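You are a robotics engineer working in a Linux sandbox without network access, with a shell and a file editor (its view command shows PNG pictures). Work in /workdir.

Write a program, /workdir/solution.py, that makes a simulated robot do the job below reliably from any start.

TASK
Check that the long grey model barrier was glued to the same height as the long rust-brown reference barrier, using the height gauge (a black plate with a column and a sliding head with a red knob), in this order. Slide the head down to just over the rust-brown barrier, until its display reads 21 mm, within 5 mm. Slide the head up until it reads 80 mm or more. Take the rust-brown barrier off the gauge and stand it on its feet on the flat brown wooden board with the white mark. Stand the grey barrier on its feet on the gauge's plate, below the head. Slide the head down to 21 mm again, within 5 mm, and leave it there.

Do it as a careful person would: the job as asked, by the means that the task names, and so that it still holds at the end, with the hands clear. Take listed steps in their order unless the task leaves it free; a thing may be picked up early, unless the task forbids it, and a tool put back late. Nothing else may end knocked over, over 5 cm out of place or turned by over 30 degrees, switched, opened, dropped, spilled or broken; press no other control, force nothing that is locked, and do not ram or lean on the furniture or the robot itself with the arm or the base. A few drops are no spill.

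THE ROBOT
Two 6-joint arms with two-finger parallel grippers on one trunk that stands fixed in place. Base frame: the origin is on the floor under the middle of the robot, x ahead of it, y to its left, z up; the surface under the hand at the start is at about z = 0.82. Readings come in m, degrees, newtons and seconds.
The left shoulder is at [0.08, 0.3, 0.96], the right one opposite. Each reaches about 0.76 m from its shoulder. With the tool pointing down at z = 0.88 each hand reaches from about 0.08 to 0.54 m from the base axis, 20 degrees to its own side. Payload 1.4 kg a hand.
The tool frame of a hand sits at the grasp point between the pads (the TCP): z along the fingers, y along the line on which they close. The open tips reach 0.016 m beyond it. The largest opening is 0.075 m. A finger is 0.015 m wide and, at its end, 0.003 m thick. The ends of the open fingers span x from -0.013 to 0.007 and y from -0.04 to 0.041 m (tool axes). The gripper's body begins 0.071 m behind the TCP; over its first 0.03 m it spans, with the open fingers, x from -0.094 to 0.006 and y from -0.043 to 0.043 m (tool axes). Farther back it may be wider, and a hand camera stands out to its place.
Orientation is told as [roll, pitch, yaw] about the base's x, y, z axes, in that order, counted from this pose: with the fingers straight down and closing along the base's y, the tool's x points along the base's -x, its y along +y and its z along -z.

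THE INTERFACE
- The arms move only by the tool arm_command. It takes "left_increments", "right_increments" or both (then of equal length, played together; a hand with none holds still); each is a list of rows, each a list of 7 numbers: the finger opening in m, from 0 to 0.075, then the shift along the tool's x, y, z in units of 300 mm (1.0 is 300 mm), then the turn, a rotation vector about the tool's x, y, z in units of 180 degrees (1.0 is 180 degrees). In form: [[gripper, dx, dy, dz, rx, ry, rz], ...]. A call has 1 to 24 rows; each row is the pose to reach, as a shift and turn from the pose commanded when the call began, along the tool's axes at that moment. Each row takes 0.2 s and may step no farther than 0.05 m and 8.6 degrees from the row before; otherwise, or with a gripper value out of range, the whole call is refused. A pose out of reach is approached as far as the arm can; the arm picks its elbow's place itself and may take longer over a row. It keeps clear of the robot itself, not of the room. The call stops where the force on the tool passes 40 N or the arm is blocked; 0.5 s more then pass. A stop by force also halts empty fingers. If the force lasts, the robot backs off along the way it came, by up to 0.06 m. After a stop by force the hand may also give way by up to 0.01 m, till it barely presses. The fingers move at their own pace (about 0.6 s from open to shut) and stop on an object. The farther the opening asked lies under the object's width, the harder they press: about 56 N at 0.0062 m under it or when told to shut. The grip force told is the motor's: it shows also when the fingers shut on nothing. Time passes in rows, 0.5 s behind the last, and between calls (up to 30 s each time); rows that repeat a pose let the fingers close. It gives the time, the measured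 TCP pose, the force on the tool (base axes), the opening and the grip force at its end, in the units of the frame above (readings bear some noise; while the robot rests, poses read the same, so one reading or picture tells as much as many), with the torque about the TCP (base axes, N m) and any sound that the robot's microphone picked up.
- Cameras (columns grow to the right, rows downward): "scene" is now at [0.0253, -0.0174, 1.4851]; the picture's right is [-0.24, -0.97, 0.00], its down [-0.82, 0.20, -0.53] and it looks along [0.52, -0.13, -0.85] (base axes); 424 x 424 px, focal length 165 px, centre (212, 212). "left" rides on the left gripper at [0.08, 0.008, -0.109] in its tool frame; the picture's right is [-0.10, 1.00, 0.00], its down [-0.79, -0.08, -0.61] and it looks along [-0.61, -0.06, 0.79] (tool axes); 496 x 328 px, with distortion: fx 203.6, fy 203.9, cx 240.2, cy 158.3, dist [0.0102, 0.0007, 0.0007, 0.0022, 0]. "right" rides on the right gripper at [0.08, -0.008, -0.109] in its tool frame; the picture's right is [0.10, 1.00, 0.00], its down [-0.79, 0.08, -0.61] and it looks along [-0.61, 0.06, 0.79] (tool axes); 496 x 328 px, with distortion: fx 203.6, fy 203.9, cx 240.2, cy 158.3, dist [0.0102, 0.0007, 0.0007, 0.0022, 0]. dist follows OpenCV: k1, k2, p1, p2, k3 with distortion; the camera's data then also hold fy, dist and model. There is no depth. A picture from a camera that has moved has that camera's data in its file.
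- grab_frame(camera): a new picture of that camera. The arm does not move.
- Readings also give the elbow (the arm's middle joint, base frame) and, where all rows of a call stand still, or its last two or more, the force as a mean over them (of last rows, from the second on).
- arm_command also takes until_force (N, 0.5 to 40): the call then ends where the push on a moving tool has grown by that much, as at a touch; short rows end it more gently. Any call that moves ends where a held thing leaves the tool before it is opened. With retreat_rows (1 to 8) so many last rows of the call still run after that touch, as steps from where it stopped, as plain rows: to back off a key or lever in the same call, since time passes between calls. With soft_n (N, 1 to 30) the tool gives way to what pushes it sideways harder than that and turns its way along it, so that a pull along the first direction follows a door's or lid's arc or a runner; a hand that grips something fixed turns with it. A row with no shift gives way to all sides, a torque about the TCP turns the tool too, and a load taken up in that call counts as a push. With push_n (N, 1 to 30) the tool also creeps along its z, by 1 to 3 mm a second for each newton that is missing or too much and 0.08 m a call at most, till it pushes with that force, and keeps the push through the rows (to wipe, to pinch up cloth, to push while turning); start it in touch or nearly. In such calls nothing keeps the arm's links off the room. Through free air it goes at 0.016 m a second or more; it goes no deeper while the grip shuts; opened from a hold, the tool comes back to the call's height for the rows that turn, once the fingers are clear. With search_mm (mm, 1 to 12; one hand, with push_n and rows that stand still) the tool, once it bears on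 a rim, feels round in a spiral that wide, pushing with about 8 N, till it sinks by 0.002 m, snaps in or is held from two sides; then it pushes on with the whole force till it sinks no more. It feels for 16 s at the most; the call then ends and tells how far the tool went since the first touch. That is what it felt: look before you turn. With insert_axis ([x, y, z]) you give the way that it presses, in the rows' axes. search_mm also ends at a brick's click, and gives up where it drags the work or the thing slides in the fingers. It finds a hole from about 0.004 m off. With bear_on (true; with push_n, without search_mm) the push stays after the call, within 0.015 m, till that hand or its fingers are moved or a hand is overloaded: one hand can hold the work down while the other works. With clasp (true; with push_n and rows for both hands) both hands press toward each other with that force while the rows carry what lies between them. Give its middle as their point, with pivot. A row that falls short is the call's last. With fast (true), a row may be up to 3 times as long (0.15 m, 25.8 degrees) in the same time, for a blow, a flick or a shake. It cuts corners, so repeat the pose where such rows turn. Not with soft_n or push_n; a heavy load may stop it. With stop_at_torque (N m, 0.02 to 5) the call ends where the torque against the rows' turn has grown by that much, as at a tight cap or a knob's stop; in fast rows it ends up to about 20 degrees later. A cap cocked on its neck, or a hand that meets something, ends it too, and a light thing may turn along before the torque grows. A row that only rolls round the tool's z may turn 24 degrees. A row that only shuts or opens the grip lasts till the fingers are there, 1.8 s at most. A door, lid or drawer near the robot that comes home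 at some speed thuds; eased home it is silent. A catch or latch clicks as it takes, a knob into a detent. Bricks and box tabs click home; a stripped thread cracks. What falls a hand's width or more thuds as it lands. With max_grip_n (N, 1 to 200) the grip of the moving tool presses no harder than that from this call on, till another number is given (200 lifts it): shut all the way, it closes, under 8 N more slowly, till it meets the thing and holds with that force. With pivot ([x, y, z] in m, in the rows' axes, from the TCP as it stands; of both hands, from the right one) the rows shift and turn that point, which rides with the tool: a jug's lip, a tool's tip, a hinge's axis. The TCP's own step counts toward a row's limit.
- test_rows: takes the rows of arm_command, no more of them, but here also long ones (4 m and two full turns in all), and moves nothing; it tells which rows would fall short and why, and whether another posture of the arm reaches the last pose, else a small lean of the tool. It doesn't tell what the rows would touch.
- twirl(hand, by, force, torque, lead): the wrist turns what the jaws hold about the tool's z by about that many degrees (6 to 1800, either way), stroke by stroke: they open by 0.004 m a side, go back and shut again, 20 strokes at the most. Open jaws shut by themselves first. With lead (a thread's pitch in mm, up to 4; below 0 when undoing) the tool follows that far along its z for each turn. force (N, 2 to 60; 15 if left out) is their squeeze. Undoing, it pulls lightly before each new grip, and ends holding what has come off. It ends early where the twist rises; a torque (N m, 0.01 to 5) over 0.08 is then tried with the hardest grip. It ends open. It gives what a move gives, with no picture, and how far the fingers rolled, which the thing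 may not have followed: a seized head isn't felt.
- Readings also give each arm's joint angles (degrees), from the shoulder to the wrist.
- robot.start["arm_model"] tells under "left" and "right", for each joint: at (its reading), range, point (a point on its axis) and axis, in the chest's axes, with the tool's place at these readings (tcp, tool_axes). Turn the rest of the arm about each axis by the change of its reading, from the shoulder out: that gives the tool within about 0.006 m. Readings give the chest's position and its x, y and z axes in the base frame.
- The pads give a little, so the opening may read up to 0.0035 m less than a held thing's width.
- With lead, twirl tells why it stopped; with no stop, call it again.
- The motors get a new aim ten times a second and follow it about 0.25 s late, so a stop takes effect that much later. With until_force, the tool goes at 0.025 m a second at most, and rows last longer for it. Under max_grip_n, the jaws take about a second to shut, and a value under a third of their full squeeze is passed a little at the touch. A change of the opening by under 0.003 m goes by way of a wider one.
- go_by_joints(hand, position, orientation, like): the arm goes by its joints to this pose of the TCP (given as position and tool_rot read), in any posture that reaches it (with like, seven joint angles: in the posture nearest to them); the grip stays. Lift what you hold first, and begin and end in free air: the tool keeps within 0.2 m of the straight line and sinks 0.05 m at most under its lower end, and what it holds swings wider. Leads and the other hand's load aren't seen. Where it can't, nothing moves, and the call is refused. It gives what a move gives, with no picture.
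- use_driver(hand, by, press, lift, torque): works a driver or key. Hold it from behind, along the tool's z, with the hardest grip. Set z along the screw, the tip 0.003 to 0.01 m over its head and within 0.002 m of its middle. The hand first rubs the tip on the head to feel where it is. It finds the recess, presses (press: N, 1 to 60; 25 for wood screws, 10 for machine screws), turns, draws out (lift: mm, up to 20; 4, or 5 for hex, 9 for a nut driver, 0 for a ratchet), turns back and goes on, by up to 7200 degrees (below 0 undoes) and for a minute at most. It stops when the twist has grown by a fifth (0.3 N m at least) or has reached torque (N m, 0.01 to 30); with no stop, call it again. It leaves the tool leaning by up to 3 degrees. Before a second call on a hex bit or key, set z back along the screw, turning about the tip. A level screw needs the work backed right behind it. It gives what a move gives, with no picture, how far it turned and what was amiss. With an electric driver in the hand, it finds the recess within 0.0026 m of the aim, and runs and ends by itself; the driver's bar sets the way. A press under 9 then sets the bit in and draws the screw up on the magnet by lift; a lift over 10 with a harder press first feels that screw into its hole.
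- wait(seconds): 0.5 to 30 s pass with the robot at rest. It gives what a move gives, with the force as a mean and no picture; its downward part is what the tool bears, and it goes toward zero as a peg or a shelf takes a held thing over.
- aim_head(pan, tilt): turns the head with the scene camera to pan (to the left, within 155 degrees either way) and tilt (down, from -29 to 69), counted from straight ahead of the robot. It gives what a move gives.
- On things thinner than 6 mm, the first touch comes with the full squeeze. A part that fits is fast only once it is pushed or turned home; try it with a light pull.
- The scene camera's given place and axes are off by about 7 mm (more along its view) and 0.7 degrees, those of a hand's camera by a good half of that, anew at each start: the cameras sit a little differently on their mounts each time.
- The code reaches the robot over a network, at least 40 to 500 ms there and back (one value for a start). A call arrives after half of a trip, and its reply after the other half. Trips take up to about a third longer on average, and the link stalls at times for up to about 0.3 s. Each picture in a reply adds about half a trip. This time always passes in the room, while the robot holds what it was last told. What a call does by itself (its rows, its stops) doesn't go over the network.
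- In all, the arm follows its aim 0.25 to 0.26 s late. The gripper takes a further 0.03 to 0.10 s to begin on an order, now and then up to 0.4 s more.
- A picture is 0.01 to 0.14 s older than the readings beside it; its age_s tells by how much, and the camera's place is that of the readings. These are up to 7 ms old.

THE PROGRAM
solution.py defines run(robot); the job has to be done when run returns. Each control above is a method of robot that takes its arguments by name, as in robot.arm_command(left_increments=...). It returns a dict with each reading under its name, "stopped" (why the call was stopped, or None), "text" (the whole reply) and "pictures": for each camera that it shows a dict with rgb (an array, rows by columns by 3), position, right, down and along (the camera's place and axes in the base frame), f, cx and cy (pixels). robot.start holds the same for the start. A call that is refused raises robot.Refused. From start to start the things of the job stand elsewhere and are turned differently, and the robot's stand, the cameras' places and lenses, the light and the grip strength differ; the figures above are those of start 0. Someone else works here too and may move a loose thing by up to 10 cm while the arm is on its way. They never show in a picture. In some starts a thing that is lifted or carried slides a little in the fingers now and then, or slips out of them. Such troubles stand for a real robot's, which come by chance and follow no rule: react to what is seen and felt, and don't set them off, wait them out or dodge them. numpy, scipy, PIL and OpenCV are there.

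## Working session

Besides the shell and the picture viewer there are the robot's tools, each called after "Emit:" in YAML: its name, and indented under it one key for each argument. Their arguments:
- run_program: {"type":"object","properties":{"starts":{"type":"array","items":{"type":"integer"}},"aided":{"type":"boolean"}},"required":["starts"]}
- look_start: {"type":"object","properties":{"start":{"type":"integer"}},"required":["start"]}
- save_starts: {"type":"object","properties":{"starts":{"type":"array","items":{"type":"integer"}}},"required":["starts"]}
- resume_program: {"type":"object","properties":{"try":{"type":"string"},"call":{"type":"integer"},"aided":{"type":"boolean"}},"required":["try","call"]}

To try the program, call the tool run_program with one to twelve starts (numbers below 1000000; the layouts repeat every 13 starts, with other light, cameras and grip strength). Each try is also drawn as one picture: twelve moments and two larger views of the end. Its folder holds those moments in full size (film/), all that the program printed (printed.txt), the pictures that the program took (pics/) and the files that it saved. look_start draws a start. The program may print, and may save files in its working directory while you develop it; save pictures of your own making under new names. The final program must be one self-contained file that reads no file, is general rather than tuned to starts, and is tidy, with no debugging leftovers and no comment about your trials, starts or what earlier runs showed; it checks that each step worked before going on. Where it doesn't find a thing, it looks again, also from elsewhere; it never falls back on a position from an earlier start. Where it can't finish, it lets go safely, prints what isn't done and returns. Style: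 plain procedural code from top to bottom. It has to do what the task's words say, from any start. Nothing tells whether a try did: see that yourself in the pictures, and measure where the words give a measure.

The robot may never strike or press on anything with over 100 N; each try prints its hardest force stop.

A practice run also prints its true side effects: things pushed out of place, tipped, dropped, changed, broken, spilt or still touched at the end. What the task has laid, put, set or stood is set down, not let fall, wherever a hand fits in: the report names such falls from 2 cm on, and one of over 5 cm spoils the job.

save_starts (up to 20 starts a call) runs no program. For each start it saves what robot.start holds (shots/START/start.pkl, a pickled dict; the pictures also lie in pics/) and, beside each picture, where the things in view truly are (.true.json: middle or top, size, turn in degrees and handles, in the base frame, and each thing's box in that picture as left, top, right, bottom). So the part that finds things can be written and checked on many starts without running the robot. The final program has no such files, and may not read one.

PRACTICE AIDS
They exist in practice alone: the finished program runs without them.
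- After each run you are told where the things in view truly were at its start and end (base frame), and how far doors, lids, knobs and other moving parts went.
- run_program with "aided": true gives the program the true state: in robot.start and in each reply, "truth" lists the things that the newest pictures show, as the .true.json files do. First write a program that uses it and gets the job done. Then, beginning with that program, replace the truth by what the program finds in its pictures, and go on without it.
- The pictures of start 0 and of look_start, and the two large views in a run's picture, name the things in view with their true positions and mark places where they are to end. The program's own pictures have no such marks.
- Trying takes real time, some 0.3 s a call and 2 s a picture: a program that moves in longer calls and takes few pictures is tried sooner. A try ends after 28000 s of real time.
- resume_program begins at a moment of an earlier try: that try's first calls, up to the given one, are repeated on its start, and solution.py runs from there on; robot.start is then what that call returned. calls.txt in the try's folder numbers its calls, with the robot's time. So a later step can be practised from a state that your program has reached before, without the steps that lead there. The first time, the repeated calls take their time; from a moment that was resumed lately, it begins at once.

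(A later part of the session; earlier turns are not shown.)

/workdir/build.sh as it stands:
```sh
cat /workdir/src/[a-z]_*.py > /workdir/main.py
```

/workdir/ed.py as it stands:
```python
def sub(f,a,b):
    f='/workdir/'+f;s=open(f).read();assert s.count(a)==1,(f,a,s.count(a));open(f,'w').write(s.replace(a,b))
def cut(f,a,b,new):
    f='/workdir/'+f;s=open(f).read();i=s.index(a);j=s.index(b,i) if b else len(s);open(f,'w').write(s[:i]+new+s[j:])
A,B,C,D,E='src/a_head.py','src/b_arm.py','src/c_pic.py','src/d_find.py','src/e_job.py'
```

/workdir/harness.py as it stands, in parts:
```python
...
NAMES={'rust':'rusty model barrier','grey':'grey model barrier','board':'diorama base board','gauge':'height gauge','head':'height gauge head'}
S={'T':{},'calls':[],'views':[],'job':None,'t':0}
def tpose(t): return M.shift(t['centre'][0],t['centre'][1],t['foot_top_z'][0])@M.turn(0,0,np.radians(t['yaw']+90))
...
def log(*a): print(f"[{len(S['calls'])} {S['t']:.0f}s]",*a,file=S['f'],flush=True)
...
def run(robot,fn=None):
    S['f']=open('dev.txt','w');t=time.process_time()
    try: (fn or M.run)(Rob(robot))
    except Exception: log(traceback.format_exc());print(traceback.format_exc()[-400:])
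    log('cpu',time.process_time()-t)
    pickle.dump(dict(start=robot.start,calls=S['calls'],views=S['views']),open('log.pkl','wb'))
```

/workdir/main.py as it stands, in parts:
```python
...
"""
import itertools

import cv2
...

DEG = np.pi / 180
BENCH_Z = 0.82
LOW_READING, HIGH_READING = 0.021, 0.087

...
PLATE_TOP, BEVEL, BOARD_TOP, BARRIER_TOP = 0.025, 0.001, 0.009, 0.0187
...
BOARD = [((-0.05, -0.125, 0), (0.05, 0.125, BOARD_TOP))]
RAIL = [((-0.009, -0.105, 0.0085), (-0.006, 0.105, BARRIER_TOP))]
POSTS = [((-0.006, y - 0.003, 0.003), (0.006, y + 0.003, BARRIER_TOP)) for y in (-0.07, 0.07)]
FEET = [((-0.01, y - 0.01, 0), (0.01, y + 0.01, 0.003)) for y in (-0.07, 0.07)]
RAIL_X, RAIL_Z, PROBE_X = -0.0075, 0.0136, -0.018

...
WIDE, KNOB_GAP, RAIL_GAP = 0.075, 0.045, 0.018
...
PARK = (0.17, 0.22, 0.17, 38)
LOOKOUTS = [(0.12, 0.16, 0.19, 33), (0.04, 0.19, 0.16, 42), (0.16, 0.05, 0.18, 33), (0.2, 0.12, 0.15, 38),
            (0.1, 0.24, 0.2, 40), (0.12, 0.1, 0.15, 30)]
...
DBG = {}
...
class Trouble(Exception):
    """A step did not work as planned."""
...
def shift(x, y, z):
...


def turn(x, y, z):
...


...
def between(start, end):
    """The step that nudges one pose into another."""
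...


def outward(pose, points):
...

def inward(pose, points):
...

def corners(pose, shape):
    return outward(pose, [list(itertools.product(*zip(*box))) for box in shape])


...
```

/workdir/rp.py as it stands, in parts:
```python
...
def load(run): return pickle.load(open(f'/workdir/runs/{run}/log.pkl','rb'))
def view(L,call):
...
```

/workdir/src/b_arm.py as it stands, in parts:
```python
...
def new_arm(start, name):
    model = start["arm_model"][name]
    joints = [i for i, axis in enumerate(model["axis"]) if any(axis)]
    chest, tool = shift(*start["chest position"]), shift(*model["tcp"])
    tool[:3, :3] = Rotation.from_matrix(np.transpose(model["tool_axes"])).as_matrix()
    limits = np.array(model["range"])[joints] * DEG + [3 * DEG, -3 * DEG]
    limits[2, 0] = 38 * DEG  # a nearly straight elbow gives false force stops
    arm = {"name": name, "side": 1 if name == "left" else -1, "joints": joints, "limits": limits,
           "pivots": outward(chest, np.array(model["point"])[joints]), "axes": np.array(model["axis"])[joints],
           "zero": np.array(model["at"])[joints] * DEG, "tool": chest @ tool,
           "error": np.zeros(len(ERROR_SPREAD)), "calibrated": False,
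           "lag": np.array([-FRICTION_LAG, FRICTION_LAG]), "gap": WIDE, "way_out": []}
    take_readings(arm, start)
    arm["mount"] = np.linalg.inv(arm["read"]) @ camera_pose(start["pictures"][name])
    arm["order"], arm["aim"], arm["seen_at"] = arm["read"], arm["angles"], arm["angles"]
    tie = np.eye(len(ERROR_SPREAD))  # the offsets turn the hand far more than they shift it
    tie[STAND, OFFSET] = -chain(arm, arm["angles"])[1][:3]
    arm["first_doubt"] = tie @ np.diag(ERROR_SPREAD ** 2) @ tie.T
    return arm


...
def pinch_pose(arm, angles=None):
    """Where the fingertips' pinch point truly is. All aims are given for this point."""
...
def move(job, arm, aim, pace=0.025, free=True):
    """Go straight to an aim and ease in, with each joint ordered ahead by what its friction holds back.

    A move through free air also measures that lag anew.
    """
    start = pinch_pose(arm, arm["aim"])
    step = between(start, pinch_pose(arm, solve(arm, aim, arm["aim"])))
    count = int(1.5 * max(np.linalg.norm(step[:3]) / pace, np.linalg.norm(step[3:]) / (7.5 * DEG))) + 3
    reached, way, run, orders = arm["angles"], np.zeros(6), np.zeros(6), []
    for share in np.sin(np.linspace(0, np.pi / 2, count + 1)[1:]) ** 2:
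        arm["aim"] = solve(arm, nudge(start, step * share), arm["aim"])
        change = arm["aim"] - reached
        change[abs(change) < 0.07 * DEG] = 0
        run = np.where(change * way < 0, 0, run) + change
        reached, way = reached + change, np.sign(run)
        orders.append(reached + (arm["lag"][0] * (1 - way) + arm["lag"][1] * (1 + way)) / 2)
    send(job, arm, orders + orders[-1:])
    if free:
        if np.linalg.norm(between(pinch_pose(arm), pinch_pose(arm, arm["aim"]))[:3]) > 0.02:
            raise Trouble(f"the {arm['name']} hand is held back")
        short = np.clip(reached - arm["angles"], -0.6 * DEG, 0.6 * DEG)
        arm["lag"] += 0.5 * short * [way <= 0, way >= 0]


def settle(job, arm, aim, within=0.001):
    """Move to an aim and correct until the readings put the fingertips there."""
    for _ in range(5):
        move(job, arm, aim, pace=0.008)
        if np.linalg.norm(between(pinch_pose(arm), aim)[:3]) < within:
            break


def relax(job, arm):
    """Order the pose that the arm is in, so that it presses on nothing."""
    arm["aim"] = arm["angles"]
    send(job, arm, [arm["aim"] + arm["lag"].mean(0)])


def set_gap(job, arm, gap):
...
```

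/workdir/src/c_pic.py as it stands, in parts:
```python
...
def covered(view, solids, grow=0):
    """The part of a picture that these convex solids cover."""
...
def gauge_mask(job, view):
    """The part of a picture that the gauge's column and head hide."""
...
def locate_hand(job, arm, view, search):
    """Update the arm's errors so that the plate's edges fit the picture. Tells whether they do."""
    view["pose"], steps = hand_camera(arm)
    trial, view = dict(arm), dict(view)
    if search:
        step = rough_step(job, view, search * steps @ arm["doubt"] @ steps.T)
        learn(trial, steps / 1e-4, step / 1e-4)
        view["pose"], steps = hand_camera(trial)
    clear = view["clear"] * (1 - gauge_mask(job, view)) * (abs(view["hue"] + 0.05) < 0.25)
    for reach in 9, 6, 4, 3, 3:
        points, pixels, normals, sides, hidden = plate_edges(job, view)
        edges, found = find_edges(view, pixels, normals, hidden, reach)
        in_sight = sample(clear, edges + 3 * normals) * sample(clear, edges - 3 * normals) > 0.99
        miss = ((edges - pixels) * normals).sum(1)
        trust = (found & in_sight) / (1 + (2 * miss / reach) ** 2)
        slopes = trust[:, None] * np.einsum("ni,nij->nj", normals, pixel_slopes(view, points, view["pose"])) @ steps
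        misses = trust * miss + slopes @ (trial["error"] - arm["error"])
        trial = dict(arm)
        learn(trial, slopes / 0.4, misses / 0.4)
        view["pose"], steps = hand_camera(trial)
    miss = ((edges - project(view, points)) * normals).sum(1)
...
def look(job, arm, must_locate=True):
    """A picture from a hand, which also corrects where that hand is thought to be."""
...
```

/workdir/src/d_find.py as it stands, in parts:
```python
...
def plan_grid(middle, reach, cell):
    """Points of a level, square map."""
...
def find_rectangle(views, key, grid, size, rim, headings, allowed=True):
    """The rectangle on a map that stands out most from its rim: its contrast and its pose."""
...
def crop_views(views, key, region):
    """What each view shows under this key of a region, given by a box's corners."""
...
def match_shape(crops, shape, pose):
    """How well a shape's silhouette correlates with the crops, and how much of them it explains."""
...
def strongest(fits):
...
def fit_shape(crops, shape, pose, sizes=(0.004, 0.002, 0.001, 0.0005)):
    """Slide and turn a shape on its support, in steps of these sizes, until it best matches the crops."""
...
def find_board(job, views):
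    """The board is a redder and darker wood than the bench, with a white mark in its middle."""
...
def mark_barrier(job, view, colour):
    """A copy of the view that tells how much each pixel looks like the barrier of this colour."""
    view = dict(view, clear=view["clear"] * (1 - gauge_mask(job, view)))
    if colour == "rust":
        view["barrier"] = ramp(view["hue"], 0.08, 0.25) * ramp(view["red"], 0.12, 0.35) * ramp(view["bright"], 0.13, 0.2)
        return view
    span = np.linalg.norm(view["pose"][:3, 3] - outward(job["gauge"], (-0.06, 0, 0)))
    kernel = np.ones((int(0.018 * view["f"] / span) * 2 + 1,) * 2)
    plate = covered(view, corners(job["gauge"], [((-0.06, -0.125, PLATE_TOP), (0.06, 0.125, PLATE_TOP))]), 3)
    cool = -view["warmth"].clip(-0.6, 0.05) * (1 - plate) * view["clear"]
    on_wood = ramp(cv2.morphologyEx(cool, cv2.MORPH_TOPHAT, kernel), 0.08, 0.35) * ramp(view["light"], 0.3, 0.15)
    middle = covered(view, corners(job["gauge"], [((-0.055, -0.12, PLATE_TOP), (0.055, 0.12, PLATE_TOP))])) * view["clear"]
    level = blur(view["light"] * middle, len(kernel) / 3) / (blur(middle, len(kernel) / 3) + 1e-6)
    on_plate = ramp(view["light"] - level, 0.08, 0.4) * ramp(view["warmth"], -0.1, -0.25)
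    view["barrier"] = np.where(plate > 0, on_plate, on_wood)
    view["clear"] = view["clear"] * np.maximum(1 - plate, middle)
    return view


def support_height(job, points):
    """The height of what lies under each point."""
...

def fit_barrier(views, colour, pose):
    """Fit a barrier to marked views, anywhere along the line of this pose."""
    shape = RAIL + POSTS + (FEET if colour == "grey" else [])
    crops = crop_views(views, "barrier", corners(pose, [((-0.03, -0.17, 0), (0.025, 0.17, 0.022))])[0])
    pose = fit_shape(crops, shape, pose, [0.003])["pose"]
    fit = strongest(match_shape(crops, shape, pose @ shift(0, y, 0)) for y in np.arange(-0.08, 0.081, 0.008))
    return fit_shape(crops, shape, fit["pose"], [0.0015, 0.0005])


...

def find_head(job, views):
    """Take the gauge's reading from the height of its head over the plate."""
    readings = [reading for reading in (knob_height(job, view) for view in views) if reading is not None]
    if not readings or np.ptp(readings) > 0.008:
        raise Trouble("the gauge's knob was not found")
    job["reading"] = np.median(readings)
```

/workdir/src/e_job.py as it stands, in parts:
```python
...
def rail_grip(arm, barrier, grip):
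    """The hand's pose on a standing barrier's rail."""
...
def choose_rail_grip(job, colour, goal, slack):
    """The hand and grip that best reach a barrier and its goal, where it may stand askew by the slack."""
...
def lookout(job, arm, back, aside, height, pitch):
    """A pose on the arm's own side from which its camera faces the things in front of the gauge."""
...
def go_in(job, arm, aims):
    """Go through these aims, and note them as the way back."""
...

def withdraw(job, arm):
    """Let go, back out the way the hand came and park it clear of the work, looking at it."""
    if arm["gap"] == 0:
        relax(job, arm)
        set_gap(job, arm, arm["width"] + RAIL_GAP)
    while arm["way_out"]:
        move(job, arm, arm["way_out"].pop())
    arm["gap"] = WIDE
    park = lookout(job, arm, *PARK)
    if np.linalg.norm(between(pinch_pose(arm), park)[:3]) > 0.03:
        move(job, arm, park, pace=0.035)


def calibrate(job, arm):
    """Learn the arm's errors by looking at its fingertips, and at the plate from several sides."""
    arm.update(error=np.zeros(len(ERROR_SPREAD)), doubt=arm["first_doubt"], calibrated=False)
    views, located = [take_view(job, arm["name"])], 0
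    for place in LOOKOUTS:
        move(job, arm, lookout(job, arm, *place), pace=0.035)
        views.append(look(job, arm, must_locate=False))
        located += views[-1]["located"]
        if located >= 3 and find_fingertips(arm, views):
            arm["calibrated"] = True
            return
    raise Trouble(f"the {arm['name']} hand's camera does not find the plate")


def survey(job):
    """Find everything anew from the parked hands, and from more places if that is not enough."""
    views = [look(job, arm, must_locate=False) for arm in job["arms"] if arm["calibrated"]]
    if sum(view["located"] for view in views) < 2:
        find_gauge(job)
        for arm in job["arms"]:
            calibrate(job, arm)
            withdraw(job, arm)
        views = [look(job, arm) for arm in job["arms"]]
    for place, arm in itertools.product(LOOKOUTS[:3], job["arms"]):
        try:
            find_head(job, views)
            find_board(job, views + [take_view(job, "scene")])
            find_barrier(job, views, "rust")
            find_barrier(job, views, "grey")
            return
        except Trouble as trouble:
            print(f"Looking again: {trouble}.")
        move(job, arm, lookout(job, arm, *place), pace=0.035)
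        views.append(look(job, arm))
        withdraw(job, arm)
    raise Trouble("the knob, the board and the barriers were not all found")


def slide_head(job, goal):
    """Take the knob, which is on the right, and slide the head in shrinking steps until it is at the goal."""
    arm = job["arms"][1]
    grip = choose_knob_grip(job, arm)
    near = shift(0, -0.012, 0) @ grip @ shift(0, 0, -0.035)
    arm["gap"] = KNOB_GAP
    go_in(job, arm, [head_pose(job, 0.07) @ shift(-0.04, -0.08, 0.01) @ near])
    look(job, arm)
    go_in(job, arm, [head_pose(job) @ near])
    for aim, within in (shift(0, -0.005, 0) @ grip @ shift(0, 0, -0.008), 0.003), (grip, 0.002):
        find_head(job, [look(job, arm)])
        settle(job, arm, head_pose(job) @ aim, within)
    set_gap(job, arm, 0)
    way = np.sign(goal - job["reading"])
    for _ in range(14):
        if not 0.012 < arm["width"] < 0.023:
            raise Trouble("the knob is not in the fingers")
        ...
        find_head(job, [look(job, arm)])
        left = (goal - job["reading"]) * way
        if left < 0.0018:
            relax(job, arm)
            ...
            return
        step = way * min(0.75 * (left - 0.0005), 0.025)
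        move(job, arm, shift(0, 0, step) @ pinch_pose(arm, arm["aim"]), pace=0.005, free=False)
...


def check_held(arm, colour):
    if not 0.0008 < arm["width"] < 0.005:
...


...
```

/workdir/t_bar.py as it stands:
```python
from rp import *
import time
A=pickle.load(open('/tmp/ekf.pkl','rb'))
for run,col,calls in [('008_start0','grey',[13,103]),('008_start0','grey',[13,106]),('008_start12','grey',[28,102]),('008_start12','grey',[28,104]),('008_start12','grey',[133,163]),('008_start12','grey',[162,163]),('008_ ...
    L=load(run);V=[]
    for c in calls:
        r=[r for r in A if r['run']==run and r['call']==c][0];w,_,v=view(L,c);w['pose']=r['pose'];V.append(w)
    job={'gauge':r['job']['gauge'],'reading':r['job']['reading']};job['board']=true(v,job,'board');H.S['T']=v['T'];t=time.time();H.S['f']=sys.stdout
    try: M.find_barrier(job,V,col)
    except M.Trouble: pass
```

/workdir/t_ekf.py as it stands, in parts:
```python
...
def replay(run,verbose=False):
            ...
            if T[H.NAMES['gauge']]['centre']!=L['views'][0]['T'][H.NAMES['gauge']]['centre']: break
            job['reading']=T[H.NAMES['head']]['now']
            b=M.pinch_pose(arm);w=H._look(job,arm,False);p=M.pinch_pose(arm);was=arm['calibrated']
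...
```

```bash
cd /workdir && python - <<'E'
from ed import *
sub(A,"(0.04, 0.19, 0.16, 42)","(0.085, 0.19, 0.15, 44)")
sub(B,"""    limits[2, 0] = 38 * DEG  # a nearly straight elbow gives false force stops
""","""    limits[2, 0], limits[3, 1] = 38 * DEG, 73 * DEG  # keeps the elbow bent and the hand off the forearm
""")
sub(B,'"gap": WIDE, "way_out": []}','"gap": WIDE, "load": None, "way_out": []}')
sub(B,'''[:3]) > 0.02:''','''[:3]) > 0.015:''')
sub(B,'''        arm["lag"] += 0.5 * short * [way <= 0, way >= 0]''','''        arm["lag"] = np.clip(arm["lag"] + 0.5 * short * [way <= 0, way >= 0], -1.1 * DEG, 1.1 * DEG)''')
cut(B,"def settle","def relax",'''def settle(job, arm, aim, within=0.002):
    """Move to an aim and correct until the readings put the fingertips there."""
    lag = arm["lag"]
    for attempt in range(5):
        move(job, arm, aim, pace=0.008)
        miss = np.linalg.norm(between(pinch_pose(arm), aim)[:3])
        if miss < within:
            return
        if attempt and miss > 0.0065:
            arm["lag"] = lag
            raise Trouble(f"something is in the {arm['name']} hand's way")


''')
sub(C,'''    clear = view["clear"] * (1 - gauge_mask(job, view)) * (abs(view["hue"] + 0.05) < 0.25)
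''','''    clear = view["clear"] * (1 - gauge_mask(job, view)) * (abs(view["hue"] + 0.05) < 0.25)
    for holder in job["arms"]:
        if holder["load"] is not None:
            clear = clear * (1 - covered(view, corners(pinch_pose(holder) @ holder["load"], BARRIER), 3))
''')
sub(A,"RAIL_X, RAIL_Z,","BARRIER = RAIL + POSTS + FEET\nPAINTED = {\"rust\": RAIL + POSTS, \"grey\": BARRIER}\nRAIL_X, RAIL_Z,")
sub(A,"RAIL = [","MARK = [((-0.045, -0.03, BOARD_TOP), (0.045, 0.03, BOARD_TOP))]\nRAIL = [")
sub(D,'''    view["clear"] = view["clear"] * np.maximum(1 - plate, middle)
''','''    view["clear"] = view["clear"] * np.maximum(1 - plate, middle) * (1 - covered(view, corners(job["board"], MARK)))
''')
cut(D,"def fit_barrier","def find_head",'''def barrier_crops(views, pose):
    return crop_views(views, "barrier", corners(pose, [((-0.03, -0.17, 0), (0.025, 0.17, 0.022))])[0])


def fit_barrier(crops, shape, pose):
    """Fit a barrier to the crops, anywhere along the line of this pose."""
    pose = fit_shape(crops, shape, pose, [0.003])["pose"]
    fit = strongest(match_shape(crops, shape, pose @ shift(0, y, 0)) for y in np.arange(-0.08, 0.081, 0.008))
    return fit_shape(crops, shape, fit["pose"], [0.0015, 0.0005])


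def fallen_poses(pose):
    """The ways in which a barrier can lie on its face or its back with its rail where this one has it."""
    for flip, roll in itertools.product((0, np.pi), (-93 * DEG, 103 * DEG)):
        fallen = pose @ shift(RAIL_X, 0, 0) @ turn(0, 0, flip) @ turn(0, roll, 0) @ shift(-RAIL_X, 0, -RAIL_Z)
        yield shift(0, 0, pose[2, 3] - corners(fallen, BARRIER)[..., 2].min()) @ fallen


def find_barrier(job, views, colour):
    """Find a barrier where it was, or anywhere on the plate, the board or the bench."""
    views, shape = [mark_barrier(job, view, colour) for view in views], PAINTED[colour]
    guesses = [job[colour]] if colour in job and upright(job[colour]) else []
    for height in 0, BOARD_TOP, PLATE_TOP:
        grid = plan_grid(outward(job["gauge"], (-0.1, 0, height + RAIL_Z)), 0.34, 0.003)
        allowed = np.isclose(support_height(job, grid), BENCH_Z + height)
        allowed &= np.linalg.norm(grid - grid.mean((0, 1)), axis=-1) < 0.25
        contrast, rail = find_rectangle(views, "barrier", grid, (0.008, 0.21), 0.008, np.arange(-90, 90, 3), allowed)
        if contrast > 0.12:
            guesses += [rail @ turn(0, 0, flip) @ shift(-RAIL_X, 0, -RAIL_Z) for flip in (0, np.pi)]
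    fits = [fit_barrier(barrier_crops(views, guess), shape, guess) for guess in guesses]
    fits = [fit for fit in fits if abs(support_height(job, fit["pose"][:3, 3]) - fit["pose"][2, 3]) < 0.002]
    DBG["found"] = " ".join(f"s{f['strength']:.1f}m{f['match']:.2f}a{f['amp']:.2f}" for f in sorted(fits, key=lambda f: -f["strength"])[:3])
    fits = [fit for fit in fits if fit["match"] > 0.4]
    if not fits:
        raise Trouble(f"the {colour} barrier was not found")
    standing = strongest(fits)["pose"]
    crops = barrier_crops(views, standing)
    fallen = strongest(fit_barrier(crops, shape, pose) for pose in fallen_poses(standing))
    DBG["ratio"], DBG["fallen"] = fallen["match"] / match_shape(crops, shape, standing)["match"], fallen
    DBG["found"] = f"r{DBG['ratio']:.2f} " + DBG["found"]
    job[colour] = fallen["pose"] if fallen["match"] > 1.1 * match_shape(crops, shape, standing)["match"] else standing


''')
sub(A,"def corners(",'''def upright(pose):
    return pose[2, 2] > 0.9


def corners(''')
open('t_bar.py','w').write('''from rp import *
import time,glob,os,re
H.S['f']=open('/dev/null','w')
for p in sys.argv[1:]:
  for run in sorted(glob.glob('runs/'+p)):
    L=load(os.path.basename(run));calls=[v['call'] for v in L['views']];out=[];seen=set()
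    for c,col in re.findall(r'\\[(\\d+) \\d+s\\] find_barrier (?:TROUBLE the )?(rust|grey)',open(run+'/dev.txt').read()):
        cs=[k for k in calls if k<=int(c)][-2:];V=[view(L,k) for k in cs];job,v=V[-1][1:];H.S['T']=v['T'];T=v['T'][H.NAMES[col]]
        near=M.pinch_pose(v['arm'])[2,3]<.95
        key=(col,tuple(T['centre']),near and c,job['reading']>.04)
        if key in seen: continue
        seen.add(key)
        try: M.find_barrier(job,[x[0] for x in V],col)
        except M.Trouble: out.append(f'{c}{col[0]}:NONE');continue
        e=np.linalg.norm(M.outward(job[col],(0,0,.0093))-M.outward(job['gauge']@np.linalg.inv(H.tpose(v['T']['height gauge'])),T['centre']))*1000
        out.append(f"{c}{col[0].upper() if near else col[0]}{'!'*(T['tilt']>20)}:{M.DBG['ratio']:.2f}"+(f'(e{e:.0f})' if e>4 else ''))
    print(run[5:],*out,flush=True)
''')
E
sh build.sh; (python t_bar.py '010_start2[1-6]' > /tmp/b1 2>&1 &  python t_bar.py '010_start2[7-9]' '010_start[13]*' > /tmp/b2 2>&1; wait); cat /tmp/b1 /tmp/b2
```

```text
Traceback (most recent call last):
  File "/workdir/t_bar.py", line 13, in <module>
    try: M.find_barrier(job,[x[0] for x in V],col)
         ~~~~~~~~~~~~~~^^^^^^^^^^^^^^^^^^^^^^^^^^^
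  File "/workdir/harness.py", line 34, in g
    try: r=fn(*a,**k)
           ~~^^^^^^^^
  File "/workdir/main.py", line 693, in find_barrier
    allowed = np.isclose(support_height(job, grid), BENCH_Z + height)
                         ~~~~~~~~~~~~~~^^^^^^^^^^^
  File "/workdir/main.py", line 665, in support_height
    on_plate, on_board = distance(job["gauge"], PLATE, low) < 0, distance(job["board"], BOARD, low) < 0
                                                                          ~~~^^^^^^^^^
KeyError: 'board'
Traceback (most recent call last):
  File "/workdir/t_bar.py", line 13, in <module>
    try: M.find_barrier(job,[x[0] for x in V],col)
         ~~~~~~~~~~~~~~^^^^^^^^^^^^^^^^^^^^^^^^^^^
  File "/workdir/harness.py", line 34, in g
    try: r=fn(*a,**k)
           ~~^^^^^^^^
  File "/workdir/main.py", line 693, in find_barrier
    allowed = np.isclose(support_height(job, grid), BENCH_Z + height)
                         ~~~~~~~~~~~~~~^^^^^^^^^^^
  File "/workdir/main.py", line 665, in support_height
    on_plate, on_board = distance(job["gauge"], PLATE, low) < 0, distance(job["board"], BOARD, low) < 0
                                                                          ~~~^^^^^^^^^
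KeyError: 'board'
```

```bash
cd /workdir && sed -i "s/        seen.add(key)/        seen.add(key);job.setdefault('board',true(v,job,'board'))/" t_bar.py; export OMP_NUM_THREADS=1 OPENBLAS_NUM_THREADS=1; time (python t_bar.py '010_start2[1-6]' > /tmp/b1 2>&1 &  python t_bar.py '010_start2[7-9]' '010_start[13]*' > /tmp/b2 2>&1; wait); cat /tmp/b1 /tmp/b2; wc -l main.py src/*; cat build.sh
```

```text
010_start21 21r:0.97 21g:0.93 46r:0.94 46g:0.93 83R:0.84 86R:0.81(e5) 111r:0.85 116G:0.81 119G:0.81 135g!:1.08 140G!:1.27 143G!:1.27 163g!:1.01(e10)
010_start22 21r:0.97 21g:0.94 48r:0.95 48g:0.94 82R:0.83 85R:0.77(e5) 113r:0.84 118G:0.75 121G:0.76 149g:0.97 176r:0.84 176g:0.97
010_start23 21r:0.96 21g:0.93 48r:0.95 48g:0.93 82R:0.83 85R:0.77(e6) 111r:0.82 116G:0.73 119G:0.77 127g:0.93 132G:0.78 135G:0.79 159g:0.97 186r:0.83 186g:0.97
010_start25 21r:0.97 21g:0.94 48r:0.95 48g:0.94 84R:0.83 87R:0.77(e5) 112r:0.82 117G:0.76 120G:0.73 145g:0.97 175r:0.81 175g:0.98
010_start26 21r:0.96 21g:0.94 46r:0.95 46g:0.94 82R:0.84 87R:0.86 113r:0.86 118G:0.83 122G:0.80 143g!:1.11 148G!:1.30 151G!:1.27 176g!:1.19 203r:0.87 203g!:1.32
010_start27 21r:0.97 21g:0.94 46r:0.94 46g:0.94 81R:0.83 85R:0.76 109r:0.85 114G:0.78 117G:0.78 144g:0.99 173r:0.84 173g:0.99
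010_start28 21r:0.96 21g:0.94 46r:0.94 46g:0.94 80R:0.83 86R:0.76 111r:0.82 116G:0.77 122G:0.80 150g:0.98 179r:0.82 179g:0.97
010_start29 21r:0.97 21g:0.94 46r:0.94 46g:0.94 80R:0.84 83R:0.76(e5) 111r:0.83 116G:0.78 120G:0.77 144g:0.95 171r:0.82 171g:0.98
010_start16 43r:0.96 43g:0.94 68r:0.95 68g:0.95 102R:0.83 109R:0.77 139r:0.85 144G:0.73 147G:0.71 177g:0.98 208r:0.86 208g:0.98
010_start30 21r:0.98 21g:0.95 47r:0.94 47g:0.96 81R:0.83 84R:0.77(e5) 108r:0.88 113G:0.80 117G:0.83 143r:0.88 143g:0.97 170r:0.87 170g:0.97
010_start31 21r:0.96 21g:0.96 46r:0.94 46g:0.96 80R:0.84 83R:0.80 110r:0.88 115G:0.86 118G:0.86 150g:0.98 178r:0.89 178g:0.98
010_start32 21r:0.97 21g:0.94 48r:0.95 48g:0.94 83R:0.85 86R:0.79 113r:0.92 118G:0.80 122G:0.78 148g:0.98 177r:0.95 177g:0.98
  980 main.py
  129 src/a_head.py
  147 src/b_arm.py
  232 src/c_pic.py
  209 src/d_find.py
  263 src/e_job.py
 1960 total
cat /workdir/src/[a-z]_*.py > /workdir/main.py
real	3m10.829s
user	5m34.122s
sys	0m0.437s
```

```bash
cd /workdir && grep -h "find_barrier rust" runs/010_start2[1235]/dev.txt | awk 'NR%1==0' | sed 's/ s[0-9].*err/ err/' | grep "^\[8" | cut -c1-70; python - <<'E'
from ed import *
sub(D,"> 1.1 * match_shape","> 1.05 * match_shape")
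sub(E,"""        if left < 0.0018:""","""        if left < 0.002:""")
sub(E,"0.75 * (left - 0.0005)","0.75 * (left - 0.0008)")
sub(A,"0.021, 0.087","0.021, 0.088")
cut(E,"def check_held",None,'''def holds_rail(arm):
    return 0.001 < arm["width"] < 0.0034


def goal_pose(job, place):
    """Where a barrier is to stand on the board or on the gauge."""
    if place == "board":
        return job["board"] @ shift(0, 0, BOARD_TOP)
    return job["gauge"] @ shift(PROBE_X, 0, PLATE_TOP)


def at_height(pose, height):
    return shift(0, 0, height - pose[2, 3]) @ pose


def way_to(job, arm, aim):
    """The way to a spot over an aim that passes in front of the gauge's head."""
    ahead, left = job["gauge"][:3, :2].T
    back = max(0, inward(job["gauge"], aim[:3, 3])[0] + 0.085)
    before = shift(*-back * ahead) @ at_height(aim, BENCH_Z + 0.07)
    return [shift(*0.08 * arm["side"] * left - 0.02 * ahead + (0, 0, 0.02)) @ before, before, shift(0, 0, 0.025) @ aim]


def watch(job, arm):
    """Pictures from both hands, of which the one that is at work must be located."""
    return [look(job, each, must_locate=each is arm) for each in job["arms"]]


def take_barrier(job, arm, colour, grip):
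    """Close in on a barrier, finding it anew at each stage, and pinch its rail."""
    aim = rail_grip(arm, job[colour], grip)
    arm["gap"] = 0.03
    go_in(job, arm, way_to(job, arm, aim)[:2])
    for height in 0.025, 0.004:
        find_barrier(job, watch(job, arm), colour)
        planned, aim = aim, rail_grip(arm, job[colour], grip)
        if np.linalg.norm(between(planned, aim) * [1, 1, 1, 0.1, 0.1, 0.1]) > 0.015:
            raise Trouble(f"the {colour} barrier is not where it was")
        arm["gap"], arm["way_out"] = RAIL_GAP, way_to(job, arm, aim)
        settle(job, arm, shift(0, 0, height) @ aim)
    look(job, arm)
    settle(job, arm, aim, 0.0015)
    set_gap(job, arm, 0.007)
    set_gap(job, arm, 0)
    if not holds_rail(arm):
        raise Trouble(f"the fingers missed the {colour} barrier's rail")
    arm["load"] = np.linalg.inv(aim) @ job[colour]


def carry_barrier(job, arm, colour, place):
    """Lift the held barrier over the plate's rim and carry it until it hangs over its place."""
    pose = job[colour]
    for _ in range(4):
        move(job, arm, at_height(pose, BENCH_Z + PLATE_TOP + 0.013) @ np.linalg.inv(arm["load"]), pace=0.012)
        if not holds_rail(arm):
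            raise Trouble(f"the {colour} barrier slipped out of the fingers")
        views = watch(job, arm)
        if place == "board":
            find_board(job, views)
        goal = goal_pose(job, place) @ turn(0, 0, 0 if pose[0, 0] > 0 else np.pi)
        if np.linalg.norm(between(pose, goal) * [1, 1, 0, 0, 0, 0.1]) < 0.015:
            return goal
        pose = goal
    raise Trouble(f"the {place} keeps moving")


def set_down(job, arm, colour, pose):
    """Lower the held barrier onto its feet in this pose and let it go."""
    aim = pose @ np.linalg.inv(arm["load"])
    arm["way_out"] = way_to(job, arm, aim)
    with contextlib.suppress(Trouble):  # the feet may touch early
        settle(job, arm, shift(0, 0, 0.006) @ aim)
    look(job, arm, must_locate=False)
    move(job, arm, shift(0, 0, -0.001) @ aim, pace=0.004, free=False)
    set_gap(job, arm, 0.007)
    set_gap(job, arm, RAIL_GAP)
    job[colour], arm["load"] = pose, None


def move_barrier(job, colour, place):
    """Stand a barrier in its place; if that fails on the way, stand it back where it was."""
    if not upright(job[colour]):
        raise Trouble(f"the {colour} barrier has fallen over")
    arm, grip = choose_rail_grip(job, colour, goal_pose(job, place), 10 * DEG if place == "board" else 2.5 * DEG)
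    take_barrier(job, arm, colour, grip)
    try:
        goal = carry_barrier(job, arm, colour, place)
    except Trouble:
        if holds_rail(arm):
            move(job, arm, at_height(job[colour] @ np.linalg.inv(arm["load"]), pinch_pose(arm)[2, 3]), pace=0.012)
            set_down(job, arm, colour, job[colour])
        raise
    set_down(job, arm, colour, goal)


# ---------------------------------------------------------------- the job

def stands_on(job, colour, place, room):
    """Whether a barrier is upright with both feet within this room, across and along, of its place."""
    feet = inward(goal_pose(job, place), corners(job[colour], FEET).mean(1))
    return upright(job[colour]) and np.all(abs(feet) < (*room, 0.003))


def first_open_step(job):
    """The number of the first step that is not done, judged by how things stand now."""
    low, high = abs(job["reading"] - LOW_READING) < 0.0037, job["reading"] > 0.082
    if job["step"] == 0 and not (low and stands_on(job, "rust", "gauge", (0.025, 0.12))):
        return 0
    if not stands_on(job, "rust", "board", (0.04, 0.115)):
        return 2 if high else 1
    if not stands_on(job, "grey", "gauge", (0.014, 0.09)):
        return 3 if high else 1
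    return 5 if low else 4


def do_step(job):
    if job["step"] == 0 and not stands_on(job, "rust", "gauge", (0.025, 0.12)):
        if job["reading"] > 0.05:
            move_barrier(job, "rust", "gauge")
        else:
            slide_head(job, HIGH_READING)
    elif job["step"] in (0, 4):
        slide_head(job, LOW_READING)
    elif job["step"] == 1:
        slide_head(job, HIGH_READING)
    elif job["step"] == 2:
        move_barrier(job, "rust", "board")
    else:
        move_barrier(job, "grey", "gauge")


def run(robot):
    job = {"robot": robot, "arms": [new_arm(robot.start, name) for name in ("left", "right")], "step": 0}
    for _ in range(len(STEPS) + SPARE_ROUNDS):
        try:
            survey(job)
            job["step"] = first_open_step(job)
            if job["step"] == len(STEPS):
                print(f"Done: the head is at {job['reading'] * 1000:.0f} mm over the grey barrier.")
                return
            do_step(job)
        except (Trouble, robot.Refused) as trouble:
            print(f"Trying again: {trouble}.")
    for arm in job["arms"]:
        with contextlib.suppress(Trouble, robot.Refused):
            withdraw(job, arm)
    print("Not done: " + "; ".join(STEPS[job["step"]:]) + ".")
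''')
cut(E,"def withdraw","def calibrate",'''def withdraw(job, arm):
    """Let go, back out the way the hand came and park it clear of the work, looking at it."""
    if arm["gap"] == 0:
        relax(job, arm)
        set_gap(job, arm, min(arm["width"] + RAIL_GAP, WIDE))
    while arm["way_out"]:
        move(job, arm, arm["way_out"][-1])
        arm["way_out"].pop()
    arm["gap"], arm["load"] = WIDE, None
    if "gauge" in job:
        park = lookout(job, arm, *PARK)
        if np.linalg.norm(between(pinch_pose(arm), park)[:3]) > 0.03:
            move(job, arm, park, pace=0.035)


''')
sub(E,'''    """Find everything anew from the parked hands, and from more places if that is not enough."""
''','''    """Park the hands and find everything anew with them, from more places if that is not enough."""
    for arm in job["arms"]:
        withdraw(job, arm)
''')
sub(A,"import itertools\n","import contextlib\nimport itertools\n")
sub(A,"DEG = np.pi / 180\n",'''STEPS = ["slide the head down over the rust-brown barrier", "slide the head up",
         "stand the rust-brown barrier on the board", "stand the grey barrier below the head",
         "slide the head down over the grey barrier"]
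SPARE_ROUNDS = 9

DEG = np.pi / 180
''')
sub('t_ekf.py',"job['reading']=T","arm['load']=v['arm'].get('load');job['reading']=T")
E
sh build.sh; python -c "import main"
```

```text
[83 138s] find_barrier rust err [-1.3  2.5  0. ] -0.0 x1 tilt0 cpu1.8
[86 144s] find_barrier rust err [0.2 5.5 0. ] -0.0 x1 tilt0 cpu1.8
[82 138s] find_barrier rust err [-1.1  1.5  0. ] 0.0 x1 tilt0 cpu1.8
[85 144s] find_barrier rust err [0.4 4.5 0. ] 0.0 x1 tilt0 cpu2.0
[82 133s] find_barrier rust err [-1.   1.5  0. ] -0.3 x1 tilt0 cpu1.9
[85 139s] find_barrier rust err [-0.   5.5  0. ] 0.0 x1 tilt0 cpu1.8
[84 135s] find_barrier rust err [-1.   1.5  0. ] 0.0 x1 tilt0 cpu1.9
[87 140s] find_barrier rust err [0.5 4.5 0. ] 0.0 x1 tilt0 cpu1.8
```

```bash
cd /workdir && python - <<'E'
from ed import *
sub(E,"    for height in 0.025, 0.004:\n","    for height in 0.025, 0.005, 0:\n")
sub(E,'''    look(job, arm)
    settle(job, arm, aim, 0.0015)
''','')
sub('harness.py',"    log('cpu',","    print('END',[(k,S['T'].get(NAMES[k],{}).get('tilt')) for k in ('rust','grey')])\n    log('cpu',")
E
sh build.sh; python -c "import main"
```

```text
(no output)
```

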